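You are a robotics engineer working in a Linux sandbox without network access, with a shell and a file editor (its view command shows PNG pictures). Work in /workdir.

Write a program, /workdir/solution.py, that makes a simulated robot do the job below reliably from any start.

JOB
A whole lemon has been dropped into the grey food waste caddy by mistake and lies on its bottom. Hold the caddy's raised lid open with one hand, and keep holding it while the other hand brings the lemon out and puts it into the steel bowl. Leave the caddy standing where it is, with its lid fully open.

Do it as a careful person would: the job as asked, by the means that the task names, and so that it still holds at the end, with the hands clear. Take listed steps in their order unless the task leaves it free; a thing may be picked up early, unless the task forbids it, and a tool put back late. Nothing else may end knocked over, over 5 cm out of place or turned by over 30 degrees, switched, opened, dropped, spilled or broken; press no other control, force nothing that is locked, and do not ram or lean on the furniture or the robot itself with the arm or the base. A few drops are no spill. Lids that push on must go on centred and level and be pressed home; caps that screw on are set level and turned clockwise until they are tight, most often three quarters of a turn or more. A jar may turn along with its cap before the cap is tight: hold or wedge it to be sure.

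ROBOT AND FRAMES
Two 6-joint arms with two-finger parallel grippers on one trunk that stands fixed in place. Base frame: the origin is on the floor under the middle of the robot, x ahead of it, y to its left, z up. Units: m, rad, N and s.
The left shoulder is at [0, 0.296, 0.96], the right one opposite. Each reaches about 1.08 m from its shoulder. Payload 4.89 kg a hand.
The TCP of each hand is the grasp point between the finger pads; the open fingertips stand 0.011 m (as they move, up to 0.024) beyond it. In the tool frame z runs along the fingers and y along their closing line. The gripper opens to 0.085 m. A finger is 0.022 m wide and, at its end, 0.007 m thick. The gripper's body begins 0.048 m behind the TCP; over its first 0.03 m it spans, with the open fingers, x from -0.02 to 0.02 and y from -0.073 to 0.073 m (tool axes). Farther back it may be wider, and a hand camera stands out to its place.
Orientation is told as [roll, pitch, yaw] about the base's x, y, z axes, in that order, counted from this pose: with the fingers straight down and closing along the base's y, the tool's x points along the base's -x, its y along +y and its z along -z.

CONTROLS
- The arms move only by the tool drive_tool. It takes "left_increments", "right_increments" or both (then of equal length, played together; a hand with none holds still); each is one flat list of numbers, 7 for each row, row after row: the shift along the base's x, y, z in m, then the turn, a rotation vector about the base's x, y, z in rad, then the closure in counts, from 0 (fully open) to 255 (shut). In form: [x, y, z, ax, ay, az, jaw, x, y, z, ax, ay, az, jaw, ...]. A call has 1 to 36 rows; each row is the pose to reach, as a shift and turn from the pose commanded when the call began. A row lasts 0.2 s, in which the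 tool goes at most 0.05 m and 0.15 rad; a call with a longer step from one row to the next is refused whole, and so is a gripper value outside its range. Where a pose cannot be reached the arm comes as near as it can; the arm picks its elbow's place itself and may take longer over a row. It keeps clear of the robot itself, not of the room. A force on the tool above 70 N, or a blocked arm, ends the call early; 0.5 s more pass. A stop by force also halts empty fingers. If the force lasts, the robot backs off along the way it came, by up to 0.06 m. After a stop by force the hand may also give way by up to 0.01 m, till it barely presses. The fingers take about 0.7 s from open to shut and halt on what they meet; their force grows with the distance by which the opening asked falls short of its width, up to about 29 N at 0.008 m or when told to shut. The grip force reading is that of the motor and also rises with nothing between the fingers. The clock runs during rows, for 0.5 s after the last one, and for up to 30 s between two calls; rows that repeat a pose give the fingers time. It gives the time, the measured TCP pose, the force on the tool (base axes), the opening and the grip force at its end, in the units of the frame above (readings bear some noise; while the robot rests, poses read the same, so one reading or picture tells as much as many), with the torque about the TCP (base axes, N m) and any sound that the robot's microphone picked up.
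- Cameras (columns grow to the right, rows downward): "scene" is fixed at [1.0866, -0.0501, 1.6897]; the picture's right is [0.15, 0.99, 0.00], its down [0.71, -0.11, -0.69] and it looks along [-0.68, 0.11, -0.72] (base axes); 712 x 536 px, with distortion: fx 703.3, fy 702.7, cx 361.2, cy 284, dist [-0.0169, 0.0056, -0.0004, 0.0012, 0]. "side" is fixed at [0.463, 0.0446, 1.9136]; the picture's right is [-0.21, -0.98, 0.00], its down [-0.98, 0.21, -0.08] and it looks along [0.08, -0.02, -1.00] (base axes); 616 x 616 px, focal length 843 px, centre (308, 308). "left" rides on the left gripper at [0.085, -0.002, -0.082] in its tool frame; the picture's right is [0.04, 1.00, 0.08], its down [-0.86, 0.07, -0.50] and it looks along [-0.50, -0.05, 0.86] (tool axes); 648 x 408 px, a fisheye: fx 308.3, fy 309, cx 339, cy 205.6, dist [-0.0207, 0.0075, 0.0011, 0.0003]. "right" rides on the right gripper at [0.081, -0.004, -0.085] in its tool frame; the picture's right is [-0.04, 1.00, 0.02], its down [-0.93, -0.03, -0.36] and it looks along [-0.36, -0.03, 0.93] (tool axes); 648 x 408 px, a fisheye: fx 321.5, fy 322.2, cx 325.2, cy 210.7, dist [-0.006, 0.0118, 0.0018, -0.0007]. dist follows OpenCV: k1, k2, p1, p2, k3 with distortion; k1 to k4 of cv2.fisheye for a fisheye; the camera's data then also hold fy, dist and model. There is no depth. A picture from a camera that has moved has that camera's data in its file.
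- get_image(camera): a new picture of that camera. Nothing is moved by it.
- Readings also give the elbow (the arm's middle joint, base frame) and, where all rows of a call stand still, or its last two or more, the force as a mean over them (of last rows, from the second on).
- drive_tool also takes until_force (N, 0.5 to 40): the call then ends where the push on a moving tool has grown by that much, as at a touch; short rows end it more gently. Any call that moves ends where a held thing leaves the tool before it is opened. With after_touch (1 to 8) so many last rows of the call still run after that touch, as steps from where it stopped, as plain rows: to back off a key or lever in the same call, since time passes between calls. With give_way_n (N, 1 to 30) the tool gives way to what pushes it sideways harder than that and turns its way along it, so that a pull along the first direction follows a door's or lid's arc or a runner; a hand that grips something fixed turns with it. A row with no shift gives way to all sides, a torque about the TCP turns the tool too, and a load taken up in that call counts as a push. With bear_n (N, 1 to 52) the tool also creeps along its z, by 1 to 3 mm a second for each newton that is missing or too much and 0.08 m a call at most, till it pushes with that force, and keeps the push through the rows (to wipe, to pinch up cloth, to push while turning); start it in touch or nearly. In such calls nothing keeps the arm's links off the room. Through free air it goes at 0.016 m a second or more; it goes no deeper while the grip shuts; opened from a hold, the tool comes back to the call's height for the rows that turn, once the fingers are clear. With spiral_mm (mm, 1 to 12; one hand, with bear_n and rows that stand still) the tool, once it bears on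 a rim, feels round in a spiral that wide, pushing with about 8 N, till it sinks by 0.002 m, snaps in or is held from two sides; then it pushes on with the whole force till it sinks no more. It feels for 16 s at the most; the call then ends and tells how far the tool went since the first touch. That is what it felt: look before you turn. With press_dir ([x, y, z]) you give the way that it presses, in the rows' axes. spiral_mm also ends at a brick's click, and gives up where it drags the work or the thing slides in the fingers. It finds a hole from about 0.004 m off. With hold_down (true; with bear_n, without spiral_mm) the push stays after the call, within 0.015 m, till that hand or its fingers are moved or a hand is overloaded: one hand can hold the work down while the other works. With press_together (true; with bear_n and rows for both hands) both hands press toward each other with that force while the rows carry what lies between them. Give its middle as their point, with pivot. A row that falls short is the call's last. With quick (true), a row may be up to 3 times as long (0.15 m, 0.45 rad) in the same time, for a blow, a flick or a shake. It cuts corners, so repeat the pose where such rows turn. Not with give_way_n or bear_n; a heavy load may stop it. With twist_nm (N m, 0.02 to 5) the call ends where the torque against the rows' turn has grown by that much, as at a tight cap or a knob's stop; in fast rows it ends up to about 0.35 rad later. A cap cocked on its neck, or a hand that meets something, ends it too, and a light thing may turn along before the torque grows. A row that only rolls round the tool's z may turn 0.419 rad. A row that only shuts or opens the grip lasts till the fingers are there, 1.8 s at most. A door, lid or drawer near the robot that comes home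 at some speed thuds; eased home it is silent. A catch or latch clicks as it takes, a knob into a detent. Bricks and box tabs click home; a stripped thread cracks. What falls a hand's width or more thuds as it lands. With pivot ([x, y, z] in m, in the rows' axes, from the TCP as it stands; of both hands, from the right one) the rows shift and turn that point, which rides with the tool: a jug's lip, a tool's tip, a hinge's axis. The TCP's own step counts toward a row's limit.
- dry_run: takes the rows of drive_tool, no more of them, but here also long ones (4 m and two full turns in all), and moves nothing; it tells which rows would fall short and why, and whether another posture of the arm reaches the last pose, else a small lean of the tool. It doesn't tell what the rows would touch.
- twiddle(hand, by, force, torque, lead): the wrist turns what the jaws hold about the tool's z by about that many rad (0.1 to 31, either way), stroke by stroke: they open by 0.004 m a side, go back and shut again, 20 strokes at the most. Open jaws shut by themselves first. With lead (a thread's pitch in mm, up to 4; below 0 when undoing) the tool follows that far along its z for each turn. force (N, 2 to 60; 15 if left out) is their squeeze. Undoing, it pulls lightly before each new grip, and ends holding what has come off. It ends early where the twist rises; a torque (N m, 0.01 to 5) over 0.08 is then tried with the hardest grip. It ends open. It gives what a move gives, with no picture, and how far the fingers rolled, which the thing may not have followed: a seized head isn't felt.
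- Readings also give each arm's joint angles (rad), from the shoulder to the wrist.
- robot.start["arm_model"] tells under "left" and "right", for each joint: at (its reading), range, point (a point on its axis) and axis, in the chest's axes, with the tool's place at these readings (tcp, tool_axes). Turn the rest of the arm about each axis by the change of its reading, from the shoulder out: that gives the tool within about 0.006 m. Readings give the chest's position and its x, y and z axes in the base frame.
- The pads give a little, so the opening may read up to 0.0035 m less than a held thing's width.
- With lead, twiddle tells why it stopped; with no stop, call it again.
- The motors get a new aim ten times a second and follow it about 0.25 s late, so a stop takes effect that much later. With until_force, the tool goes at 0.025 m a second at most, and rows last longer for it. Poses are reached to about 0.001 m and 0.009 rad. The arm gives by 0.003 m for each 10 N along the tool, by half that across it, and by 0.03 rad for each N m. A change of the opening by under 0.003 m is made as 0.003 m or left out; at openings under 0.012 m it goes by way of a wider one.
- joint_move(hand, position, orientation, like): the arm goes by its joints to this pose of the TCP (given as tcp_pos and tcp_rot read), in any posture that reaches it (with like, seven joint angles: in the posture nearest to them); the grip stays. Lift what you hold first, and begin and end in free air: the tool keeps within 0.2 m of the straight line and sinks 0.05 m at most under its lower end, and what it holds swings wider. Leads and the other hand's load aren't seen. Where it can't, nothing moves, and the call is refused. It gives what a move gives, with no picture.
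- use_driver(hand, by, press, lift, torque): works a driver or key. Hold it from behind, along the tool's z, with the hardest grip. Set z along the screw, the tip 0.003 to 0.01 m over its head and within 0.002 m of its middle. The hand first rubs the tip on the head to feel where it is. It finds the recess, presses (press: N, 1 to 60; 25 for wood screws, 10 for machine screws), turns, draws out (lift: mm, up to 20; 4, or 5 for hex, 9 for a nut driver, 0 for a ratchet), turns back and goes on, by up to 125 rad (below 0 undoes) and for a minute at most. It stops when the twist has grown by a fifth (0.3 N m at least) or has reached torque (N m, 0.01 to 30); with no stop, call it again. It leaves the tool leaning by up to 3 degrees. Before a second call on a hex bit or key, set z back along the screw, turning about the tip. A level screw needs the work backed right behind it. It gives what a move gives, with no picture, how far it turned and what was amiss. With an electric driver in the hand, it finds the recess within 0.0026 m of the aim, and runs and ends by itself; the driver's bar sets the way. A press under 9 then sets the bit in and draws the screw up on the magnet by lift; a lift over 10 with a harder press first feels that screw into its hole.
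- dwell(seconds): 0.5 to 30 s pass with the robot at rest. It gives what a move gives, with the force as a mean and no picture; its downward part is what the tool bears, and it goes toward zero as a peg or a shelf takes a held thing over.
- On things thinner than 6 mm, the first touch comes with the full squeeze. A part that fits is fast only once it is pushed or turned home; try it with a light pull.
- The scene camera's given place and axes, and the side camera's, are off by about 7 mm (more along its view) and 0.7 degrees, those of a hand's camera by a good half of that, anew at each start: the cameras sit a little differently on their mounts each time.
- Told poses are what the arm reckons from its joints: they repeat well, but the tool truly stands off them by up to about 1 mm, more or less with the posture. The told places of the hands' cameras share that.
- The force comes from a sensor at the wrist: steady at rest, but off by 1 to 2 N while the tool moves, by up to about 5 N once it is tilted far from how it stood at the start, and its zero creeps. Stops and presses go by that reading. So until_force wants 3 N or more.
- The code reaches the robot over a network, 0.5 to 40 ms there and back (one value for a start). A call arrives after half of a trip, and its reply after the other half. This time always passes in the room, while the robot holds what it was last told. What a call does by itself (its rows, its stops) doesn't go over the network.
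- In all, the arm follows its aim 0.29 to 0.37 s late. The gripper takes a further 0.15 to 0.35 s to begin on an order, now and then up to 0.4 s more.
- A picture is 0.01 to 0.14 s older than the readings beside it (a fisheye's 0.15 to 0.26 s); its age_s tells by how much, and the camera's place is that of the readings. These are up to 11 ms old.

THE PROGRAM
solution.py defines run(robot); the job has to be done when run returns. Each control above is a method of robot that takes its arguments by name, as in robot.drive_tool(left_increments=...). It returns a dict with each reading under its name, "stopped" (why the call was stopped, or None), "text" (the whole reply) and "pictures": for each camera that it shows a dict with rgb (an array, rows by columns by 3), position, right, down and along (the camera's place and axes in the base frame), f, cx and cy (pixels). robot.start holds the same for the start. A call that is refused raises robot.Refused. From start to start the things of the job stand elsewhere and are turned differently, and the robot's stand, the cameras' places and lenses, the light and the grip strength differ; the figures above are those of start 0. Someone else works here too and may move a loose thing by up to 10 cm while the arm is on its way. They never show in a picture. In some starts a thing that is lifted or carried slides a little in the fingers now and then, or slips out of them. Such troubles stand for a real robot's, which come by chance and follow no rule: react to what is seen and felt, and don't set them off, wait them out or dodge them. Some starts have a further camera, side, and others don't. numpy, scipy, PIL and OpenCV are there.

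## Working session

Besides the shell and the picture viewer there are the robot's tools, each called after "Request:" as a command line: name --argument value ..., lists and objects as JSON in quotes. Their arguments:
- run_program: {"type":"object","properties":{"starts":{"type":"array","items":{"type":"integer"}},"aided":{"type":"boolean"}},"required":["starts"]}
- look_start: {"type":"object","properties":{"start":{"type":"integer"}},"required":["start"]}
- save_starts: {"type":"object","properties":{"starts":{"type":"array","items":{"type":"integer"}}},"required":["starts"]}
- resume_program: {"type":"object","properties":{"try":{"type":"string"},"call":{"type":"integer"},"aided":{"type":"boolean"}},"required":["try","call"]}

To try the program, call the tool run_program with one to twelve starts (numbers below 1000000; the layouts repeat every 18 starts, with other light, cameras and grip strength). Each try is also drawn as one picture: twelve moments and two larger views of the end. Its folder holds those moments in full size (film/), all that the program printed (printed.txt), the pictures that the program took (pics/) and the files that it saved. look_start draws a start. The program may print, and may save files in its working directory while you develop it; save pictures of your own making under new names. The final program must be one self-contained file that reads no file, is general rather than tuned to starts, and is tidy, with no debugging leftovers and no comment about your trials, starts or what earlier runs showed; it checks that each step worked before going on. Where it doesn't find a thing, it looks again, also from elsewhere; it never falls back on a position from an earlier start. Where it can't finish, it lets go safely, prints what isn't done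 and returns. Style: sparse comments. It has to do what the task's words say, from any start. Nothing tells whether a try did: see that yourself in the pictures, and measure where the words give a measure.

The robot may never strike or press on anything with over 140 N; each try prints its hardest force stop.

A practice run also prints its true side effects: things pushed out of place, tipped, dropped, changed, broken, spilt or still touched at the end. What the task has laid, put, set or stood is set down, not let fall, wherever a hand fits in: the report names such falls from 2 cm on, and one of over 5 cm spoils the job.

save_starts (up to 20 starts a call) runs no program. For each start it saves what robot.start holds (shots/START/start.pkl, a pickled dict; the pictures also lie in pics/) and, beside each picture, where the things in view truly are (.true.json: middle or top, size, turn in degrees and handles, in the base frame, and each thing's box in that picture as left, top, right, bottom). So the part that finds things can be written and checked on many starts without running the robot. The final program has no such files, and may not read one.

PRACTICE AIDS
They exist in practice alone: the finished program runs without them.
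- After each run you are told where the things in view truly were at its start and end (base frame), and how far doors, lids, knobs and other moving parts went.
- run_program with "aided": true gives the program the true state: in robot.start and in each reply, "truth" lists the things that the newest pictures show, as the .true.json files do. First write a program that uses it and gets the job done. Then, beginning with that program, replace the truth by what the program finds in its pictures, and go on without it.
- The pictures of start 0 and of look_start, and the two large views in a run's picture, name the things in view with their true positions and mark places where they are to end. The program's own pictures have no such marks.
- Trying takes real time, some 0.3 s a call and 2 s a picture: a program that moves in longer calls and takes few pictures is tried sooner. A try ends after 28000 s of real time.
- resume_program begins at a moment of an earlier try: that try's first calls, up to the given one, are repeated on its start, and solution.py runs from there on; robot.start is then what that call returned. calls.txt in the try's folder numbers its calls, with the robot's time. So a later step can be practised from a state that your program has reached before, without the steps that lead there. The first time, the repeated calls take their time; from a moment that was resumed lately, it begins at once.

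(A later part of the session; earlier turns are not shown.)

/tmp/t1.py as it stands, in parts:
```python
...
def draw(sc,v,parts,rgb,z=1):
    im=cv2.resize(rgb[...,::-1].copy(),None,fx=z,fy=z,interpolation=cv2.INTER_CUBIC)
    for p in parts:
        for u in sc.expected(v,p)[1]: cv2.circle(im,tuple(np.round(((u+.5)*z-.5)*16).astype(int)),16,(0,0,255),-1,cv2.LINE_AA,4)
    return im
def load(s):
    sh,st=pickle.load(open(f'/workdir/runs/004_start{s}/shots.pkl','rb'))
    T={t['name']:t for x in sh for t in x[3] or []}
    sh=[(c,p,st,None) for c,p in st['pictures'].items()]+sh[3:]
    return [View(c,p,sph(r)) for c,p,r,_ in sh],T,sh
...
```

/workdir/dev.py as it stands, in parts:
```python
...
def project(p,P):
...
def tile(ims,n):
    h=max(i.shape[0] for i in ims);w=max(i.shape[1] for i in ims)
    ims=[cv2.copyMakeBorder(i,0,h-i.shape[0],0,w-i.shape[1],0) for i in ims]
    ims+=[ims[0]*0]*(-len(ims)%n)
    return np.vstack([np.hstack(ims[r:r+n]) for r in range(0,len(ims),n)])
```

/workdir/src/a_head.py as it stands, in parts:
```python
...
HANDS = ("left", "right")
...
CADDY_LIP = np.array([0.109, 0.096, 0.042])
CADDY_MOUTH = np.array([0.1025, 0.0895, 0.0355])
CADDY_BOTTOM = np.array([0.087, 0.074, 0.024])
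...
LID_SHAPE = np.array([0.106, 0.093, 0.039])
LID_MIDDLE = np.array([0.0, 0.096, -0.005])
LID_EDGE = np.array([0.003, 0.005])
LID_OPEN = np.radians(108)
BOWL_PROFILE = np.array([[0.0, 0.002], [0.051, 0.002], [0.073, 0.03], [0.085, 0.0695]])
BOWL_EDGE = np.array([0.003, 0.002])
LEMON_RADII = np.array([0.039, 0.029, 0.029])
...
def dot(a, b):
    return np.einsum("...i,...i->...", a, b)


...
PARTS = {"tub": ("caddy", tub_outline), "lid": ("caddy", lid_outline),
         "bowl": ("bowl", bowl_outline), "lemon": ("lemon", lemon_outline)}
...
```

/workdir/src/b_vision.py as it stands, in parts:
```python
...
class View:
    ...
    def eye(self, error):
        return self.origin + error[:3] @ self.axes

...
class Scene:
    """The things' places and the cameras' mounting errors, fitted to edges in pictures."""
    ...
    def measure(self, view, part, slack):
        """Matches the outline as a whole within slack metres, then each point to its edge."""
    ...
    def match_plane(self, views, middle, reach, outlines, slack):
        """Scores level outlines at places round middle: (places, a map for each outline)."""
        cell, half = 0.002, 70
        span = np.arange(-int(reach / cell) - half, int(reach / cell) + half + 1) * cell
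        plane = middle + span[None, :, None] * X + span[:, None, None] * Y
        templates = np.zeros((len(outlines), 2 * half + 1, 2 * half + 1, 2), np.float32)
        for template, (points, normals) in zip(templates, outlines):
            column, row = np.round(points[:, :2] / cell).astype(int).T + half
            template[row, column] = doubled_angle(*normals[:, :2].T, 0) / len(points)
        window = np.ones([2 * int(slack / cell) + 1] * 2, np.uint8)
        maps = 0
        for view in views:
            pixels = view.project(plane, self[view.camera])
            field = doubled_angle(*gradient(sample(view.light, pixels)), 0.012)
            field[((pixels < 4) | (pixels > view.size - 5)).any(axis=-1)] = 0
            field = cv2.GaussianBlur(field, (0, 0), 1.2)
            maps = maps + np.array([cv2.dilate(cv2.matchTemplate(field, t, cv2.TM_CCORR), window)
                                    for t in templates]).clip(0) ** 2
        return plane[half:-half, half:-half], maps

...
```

```bash
cd /workdir; sed -i 's/cell, half = 0.002, 70/cell, half = 0.002, 76/' src/b_vision.py; python3 /tmp/t1.py
```

```text
6 [ 0.0007 -0.0033  0.0081] 3 0.09166574478149414
[ 0.0027  0.0047  0.0071 -0.0146 -0.0295  0.    ] 8.987265348434448
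[ 0.0018  0.0003  0.0136 -0.0027 -0.0156  0.0206] 9.53033971786499
  bowl [0.167  0.006  0.0136 0.    ] 0.45169424547565507
  bowl [ 0.027  -0.3     0.0136  0.    ] 0.3139918334904323
  bowl [ 0.215  -0.008   0.0136  0.    ] 0.4766488486686771
  bowl [-0.003  -0.004   0.0136  0.    ] 0.8505354351448954
[-0.001   0.0004  0.0059 -0.0028 -0.0135  0.0237] [-0.0002 -0.0004  0.0021 -0.0013] [-0.0014 -0.0033  0.0063  0.0355 -0.008 ] 11.22876524925232
    left [ 0.0014 -0.0017 -0.0013 -0.0059  0.01   -0.0012 -0.0058]
    right [ 0.0001 -0.004   0.0024  0.0063 -0.0002  0.0041 -0.0029]
    scene [-0.0052  0.0002  0.0134  0.005   0.0005  0.0085  0.0023]
    side [-0.0077  0.0003  0.0058  0.0044  0.0045  0.0024 -0.0042]
    tub [0.93 0.87 0.93 0.91 0.92 0.88 0.73 0.85 0.9  0.9  0.86 0.83 0.92]
    lid [0.74 0.86 0.   0.82 0.84 0.73 0.   0.57 0.   0.62 0.74 0.   0.71]
    bowl [0.9  0.86 0.93 0.94 0.95 0.91 0.94 0.   0.   0.   0.94 0.   0.9 ]
    lemon [0.94 0.92 0.   0.92 0.   0.96 0.   0.95 0.93 0.96 0.95 0.91 0.94]
7 [ 0.0024 -0.0004 -0.0097] 1 0.07120132446289062
[ 0.0024  0.0036 -0.0097  0.0249  0.0013  0.    ] 8.447283267974854
[ 0.0004 -0.      0.0089  0.0041 -0.0131  0.0254] 8.914162397384644
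  bowl [ 0.262  -0.882   0.0089  0.    ] 0.5373539378732262
  bowl [ 0.19   -0.172   0.0089  0.    ] 0.4826662708460415
  bowl [ 0.054  -0.52    0.0089  0.    ] 0.32435968287303435
  bowl [-0.002  -0.004   0.0089  0.    ] 0.8205194255037921
[-0.001   0.001   0.005   0.0061 -0.0116  0.0236] [-0.0016  0.0017  0.0008  0.0064] [-0.0008 -0.003   0.0052  0.0218 -0.007 ] 10.535558938980103
    left [ 0.0004  0.0012 -0.0027  0.0001  0.005  -0.0053 -0.0016]
    right [ 0.0035 -0.0024  0.0014  0.0049  0.0036  0.01    0.0025]
    scene [-0.003  -0.0021  0.0084 -0.0001  0.0113  0.0058 -0.0041]
    side [-0.0051 -0.0031 -0.0002 -0.0057 -0.0025  0.0029 -0.0089]
    tub [0.91 0.89 0.98 0.92 0.91 0.88 0.   0.83 0.86 0.86 0.87 0.74 0.91]
    lid [0.82 0.   0.76 0.88 0.84 0.84 0.   0.   0.   0.54 0.83 0.3  0.78]
    bowl [0.74 0.76 0.91 0.93 0.91 0.84 0.94 0.   0.   0.   0.83 0.   0.74]
    lemon [0.93 0.88 0.   0.96 0.   0.95 0.   0.94 0.92 0.95 0.96 0.89 0.93]
12 [ 0.0003 -0.005  -0.0048] 2 0.15488839149475098
[-0.0017 -0.003  -0.0058 -0.0146 -0.0082  0.    ] 8.762046575546265
[-0.0011 -0.0007  0.0012 -0.0034 -0.0123  0.0161] 9.24395227432251
  bowl [ 0.004  -0.37    0.0022  0.    ] 0.2792959875445266
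  bowl [ 0.238  -0.122   0.0022  0.    ] 0.42473237666488717
  bowl [ 0.024  -0.42    0.0022  0.    ] 0.3249992710728976
  bowl [-0.002  -0.006   0.0022  0.    ] 0.8079052243942855
[-0.      0.0005  0.0029 -0.0005 -0.0107  0.024 ] [-0.0009  0.0003  0.0021  0.0003] [-0.0005 -0.0035  0.0027  0.023  -0.0132] 10.777308702468872
    left [ 0.0041  0.0007 -0.0048  0.0013  0.0027  0.0041 -0.0022]
    right [ 0.0012  0.0022 -0.0026  0.0011  0.0039  0.0017 -0.0038]
    scene [-0.003  -0.0038  0.0089 -0.0069 -0.0121 -0.0011 -0.0145]
    side [-0.0025  0.0015  0.0041 -0.0039 -0.0022  0.0026 -0.0005]
    tub [0.94 0.91 0.97 0.94 0.88 0.89 0.   0.86 0.9  0.89 0.87 0.84 0.93]
    lid [0.74 0.87 0.   0.87 0.86 0.5  0.76 0.59 0.   0.   0.81 0.   0.66]
    bowl [0.74 0.71 0.87 0.93 0.93 0.74 0.93 0.   0.   0.   0.91 0.   0.76]
    lemon [0.93 0.92 0.   0.96 0.   0.93 0.   0.94 0.91 0.95 0.94 0.9  0.83]
8 [ 0.0038 -0.0036  0.0098] 2 0.05181002616882324
[ 0.0018  0.0084  0.0088  0.0049 -0.0112  0.    ] 8.238315105438232
[-0.0011  0.0004  0.0098  0.0033 -0.0103  0.017 ] 8.724214792251587
  bowl [ 0.075  -0.28    0.0098  0.    ] 0.34213476694268286
  bowl [ 0.075  -0.33    0.0098  0.    ] 0.35615149346670527
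  bowl [0.259  0.018  0.0098 0.    ] 0.44994606492451383
  bowl [-0.001  -0.002   0.0098  0.    ] 0.8862877916504065
[ 0.0001  0.0002  0.0035  0.005  -0.0122  0.0264] [-0.0001 -0.0001  0.0003 -0.0017] [ 0.0005 -0.0039  0.0035  0.017  -0.0074] 10.2566237449646
    left [ 0.0007 -0.0002  0.0002  0.0024  0.0019  0.0061 -0.0056]
    right [-0.0022 -0.0033  0.0069  0.0008 -0.005   0.0058 -0.0021]
    scene [-0.0038 -0.0035  0.0146  0.0003  0.0013  0.0064 -0.0011]
    side [ 0.0096  0.0021  0.0008 -0.0046  0.0152  0.0072 -0.0015]
    tub [0.92 0.89 0.96 0.91 0.86 0.9  0.93 0.85 0.85 0.87 0.85 0.79 0.9 ]
    lid [0.8  0.84 0.68 0.86 0.84 0.77 0.   0.63 0.   0.6  0.7  0.   0.74]
    bowl [0.9  0.77 0.94 0.92 0.93 0.87 0.97 0.   0.   0.   0.92 0.   0.89]
    lemon [0.94 0.95 0.   0.94 0.   0.95 0.   0.94 0.93 0.95 0.95 0.89 0.94]
```

```bash
cd /workdir; cat > /tmp/t2.py <<'E'
exec(open('/tmp/t1.py').read().split("if __name__")[0])
from scipy.optimize import least_squares
D=[]
for s in (6,7,12,8):
    V,T,sh=load(s); sc=Scene([]); sc.state=pickle.load(open(f'/tmp/state{s}.pkl','rb'))
    c=T['food waste caddy'];b=T['steel scraps bowl']
    tc=np.array([*c['centre'][:2],c['foot_top_z'][0],-np.arcsin(T['food waste caddy lid']['axis'][1]),sum(c['size'])/.6002,LID_OPEN]);tb=np.array([*b['centre'][:2],b['foot_top_z'][0],1])
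    D.append((sc,V,tc,tb,T,sh))
G=[(CADDY_LIP,[0,1,2]),(CADDY_MOUTH,[0,1,2]),(CADDY_BOTTOM,[0,1,2]),(LID_SHAPE,[0,1,2]),(LID_MIDDLE,[1,2]),(LID_EDGE,[1]),(BOWL_PROFILE[1],[0,1]),(BOWL_PROFILE[3],[0,1]),(BOWL_EDGE,[0,1]),(LEMON_RADII,[0,1,2])]
CAMS=('left','right','scene','side')
def setx(x):
    global CADDY_HEIGHT,CADDY_FLOOR
    CADDY_HEIGHT,CADDY_FLOOR=x[:2];k=2
    for a,i in G: a[i]=x[k:k+len(i)];k+=len(i)
    for sc,*_ in D:
        for n in (*CAMS,'caddy','bowl','lemon'): m=len(sc[n]);sc.state[n]=x[k:k+m].copy();k+=m
x=np.concatenate([[CADDY_HEIGHT,CADDY_FLOOR]]+[a[i] for a,i in G]+[sc[n] for sc,*_ in D for n in (*CAMS,'caddy','bowl','lemon')]);ng=2+sum(len(i) for a,i in G)
for it in range(2):
    M=[[m for m in (sc.measure(v,p,0) for v in V for p in PARTS) if m] for sc,V,*_ in D]
    def blocks(x):
        setx(x);O=[]
        for (sc,V,tc,tb,T,_),ms in zip(D,M):
            o=[]
            for v,p,i,f,n,w in ms:
                th,ol=PARTS[p];e=sc[v.camera];r=dot(v.project(ol(sc[th],v.eye(e))[0][i],e)-f,n)
                o.append(np.sqrt(w)*np.sign(r)*.7*np.sqrt(np.log1p((r/.7)**2)))
            o+=[(sc['caddy']-tc)/[3e-4,3e-4,3e-4,.004,.001,.001],(sc['bowl']-tb)/[1e-3,1e-3,3e-4,1e-4],[(sc['lemon'][4]-1)/1e-4]]
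            o+=[sc[c]/(Scene.MOUNT_SPREAD*(.55 if c in HANDS else 1)) for c in CAMS];O.append(np.concatenate(o))
        return O
    B=blocks(x);S=np.zeros((sum(map(len,B)),len(x)),bool);S[:,:ng]=1;r=0
    for k,b in enumerate(B): S[r:r+len(b),ng+43*k:ng+43*k+43]=1;r+=len(b)
    from scipy.optimize._numdiff import approx_derivative
    F=lambda x:np.concatenate(blocks(x))
    for _ in range(7):
        f=F(x);J=approx_derivative(F,x,method='2-point',abs_step=1e-7,sparsity=S).toarray();x=x-np.linalg.lstsq(J,f,rcond=None)[0]*.8
    print(np.sqrt(np.mean(F(x)**2)))
print(x[:2],*[a for a,i in G],sep='\n')
for sc,V,tc,tb,T,sh in D:
    print(sc['caddy']-tc,sc['bowl']-tb,sc['lemon'][:3]-T['lemon']['centre'])
    for c in CAMS: print('   ',c,sc[c])
from dev import tile
sc,V,tc,tb,T,sh=D[0]
cv2.imwrite('/tmp/a.jpg',tile([draw(sc,V[k],PARTS,sh[k][1]['rgb'],1.3) for k in (5,7,10,11)],2))
E
python3 /tmp/t2.py
```

```text
0.4240798795047814
0.39660237479123495
[0.1908 0.0083]
[0.1086 0.0951 0.0404]
[0.1007 0.0875 0.0335]
[0.0851 0.0721 0.0304]
[0.1064 0.0917 0.0365]
[ 0.      0.0975 -0.0055]
[0.003  0.0063]
[0.0515 0.0087]
[0.0854 0.0691]
[0.0034 0.0034]
[0.0381 0.0288 0.032 ]
[-0.0009  0.0002  0.0003 -0.003   0.     -0.0001] [ 0.0002  0.0001 -0.0001 -0.    ] [-0.0015 -0.0035  0.0035]
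    left [ 0.0007 -0.0027 -0.0008 -0.0053  0.0075 -0.002  -0.0037]
    right [-0.0003 -0.0045  0.0044  0.0049 -0.0012  0.0039 -0.0015]
    scene [-0.0014  0.001   0.0182  0.0053  0.0052  0.0072 -0.0087]
    side [-0.0037 -0.0002  0.0114  0.0049  0.0088  0.0004 -0.0094]
[-0.0008  0.0007  0.      0.0057  0.0007  0.0004] [-0.0017  0.0002  0.0001  0.    ] [-0.0009 -0.0032  0.0031]
    left [-0.0029 -0.0008 -0.001   0.0029  0.0001 -0.0062 -0.0004]
    right [ 0.0031 -0.0025  0.0041  0.0029  0.0025  0.0096  0.0009]
    scene [-0.0022  0.0003  0.0067 -0.0007  0.0123  0.0057  0.001 ]
    side [-0.0043 -0.0047  0.0035 -0.0038 -0.002   0.0029 -0.0087]
[ 0.      0.0002 -0.0003 -0.0008 -0.0011  0.0008] [-0.0004 -0.0005  0.0003  0.    ] [-0.0004 -0.0036  0.0015]
    left [ 0.0028  0.0006 -0.0052  0.0013  0.0013  0.0041  0.0012]
    right [ 0.0011  0.0029 -0.0027 -0.0011  0.0037  0.0021  0.0012]
    scene [-0.0046 -0.0066 -0.0012 -0.0028 -0.0144 -0.0019 -0.001 ]
    side [-0.0041  0.0007  0.0128 -0.0029 -0.0037  0.0028 -0.0063]
[0.0002 0.     0.     0.0048 0.0003 0.0003] [ 0.     -0.0002 -0.0002 -0.    ] [ 0.0005 -0.004   0.003 ]
    left [-0.0011 -0.001  -0.0005  0.0044 -0.0015  0.0057 -0.0041]
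    right [-0.0024 -0.003   0.0071 -0.0006 -0.006   0.0068 -0.    ]
    scene [-0.0027 -0.0001  0.0155 -0.0036  0.0023  0.0061 -0.004 ]
    side [ 0.0049 -0.0001 -0.0001 -0.0027  0.0118  0.0069  0.0005]
```

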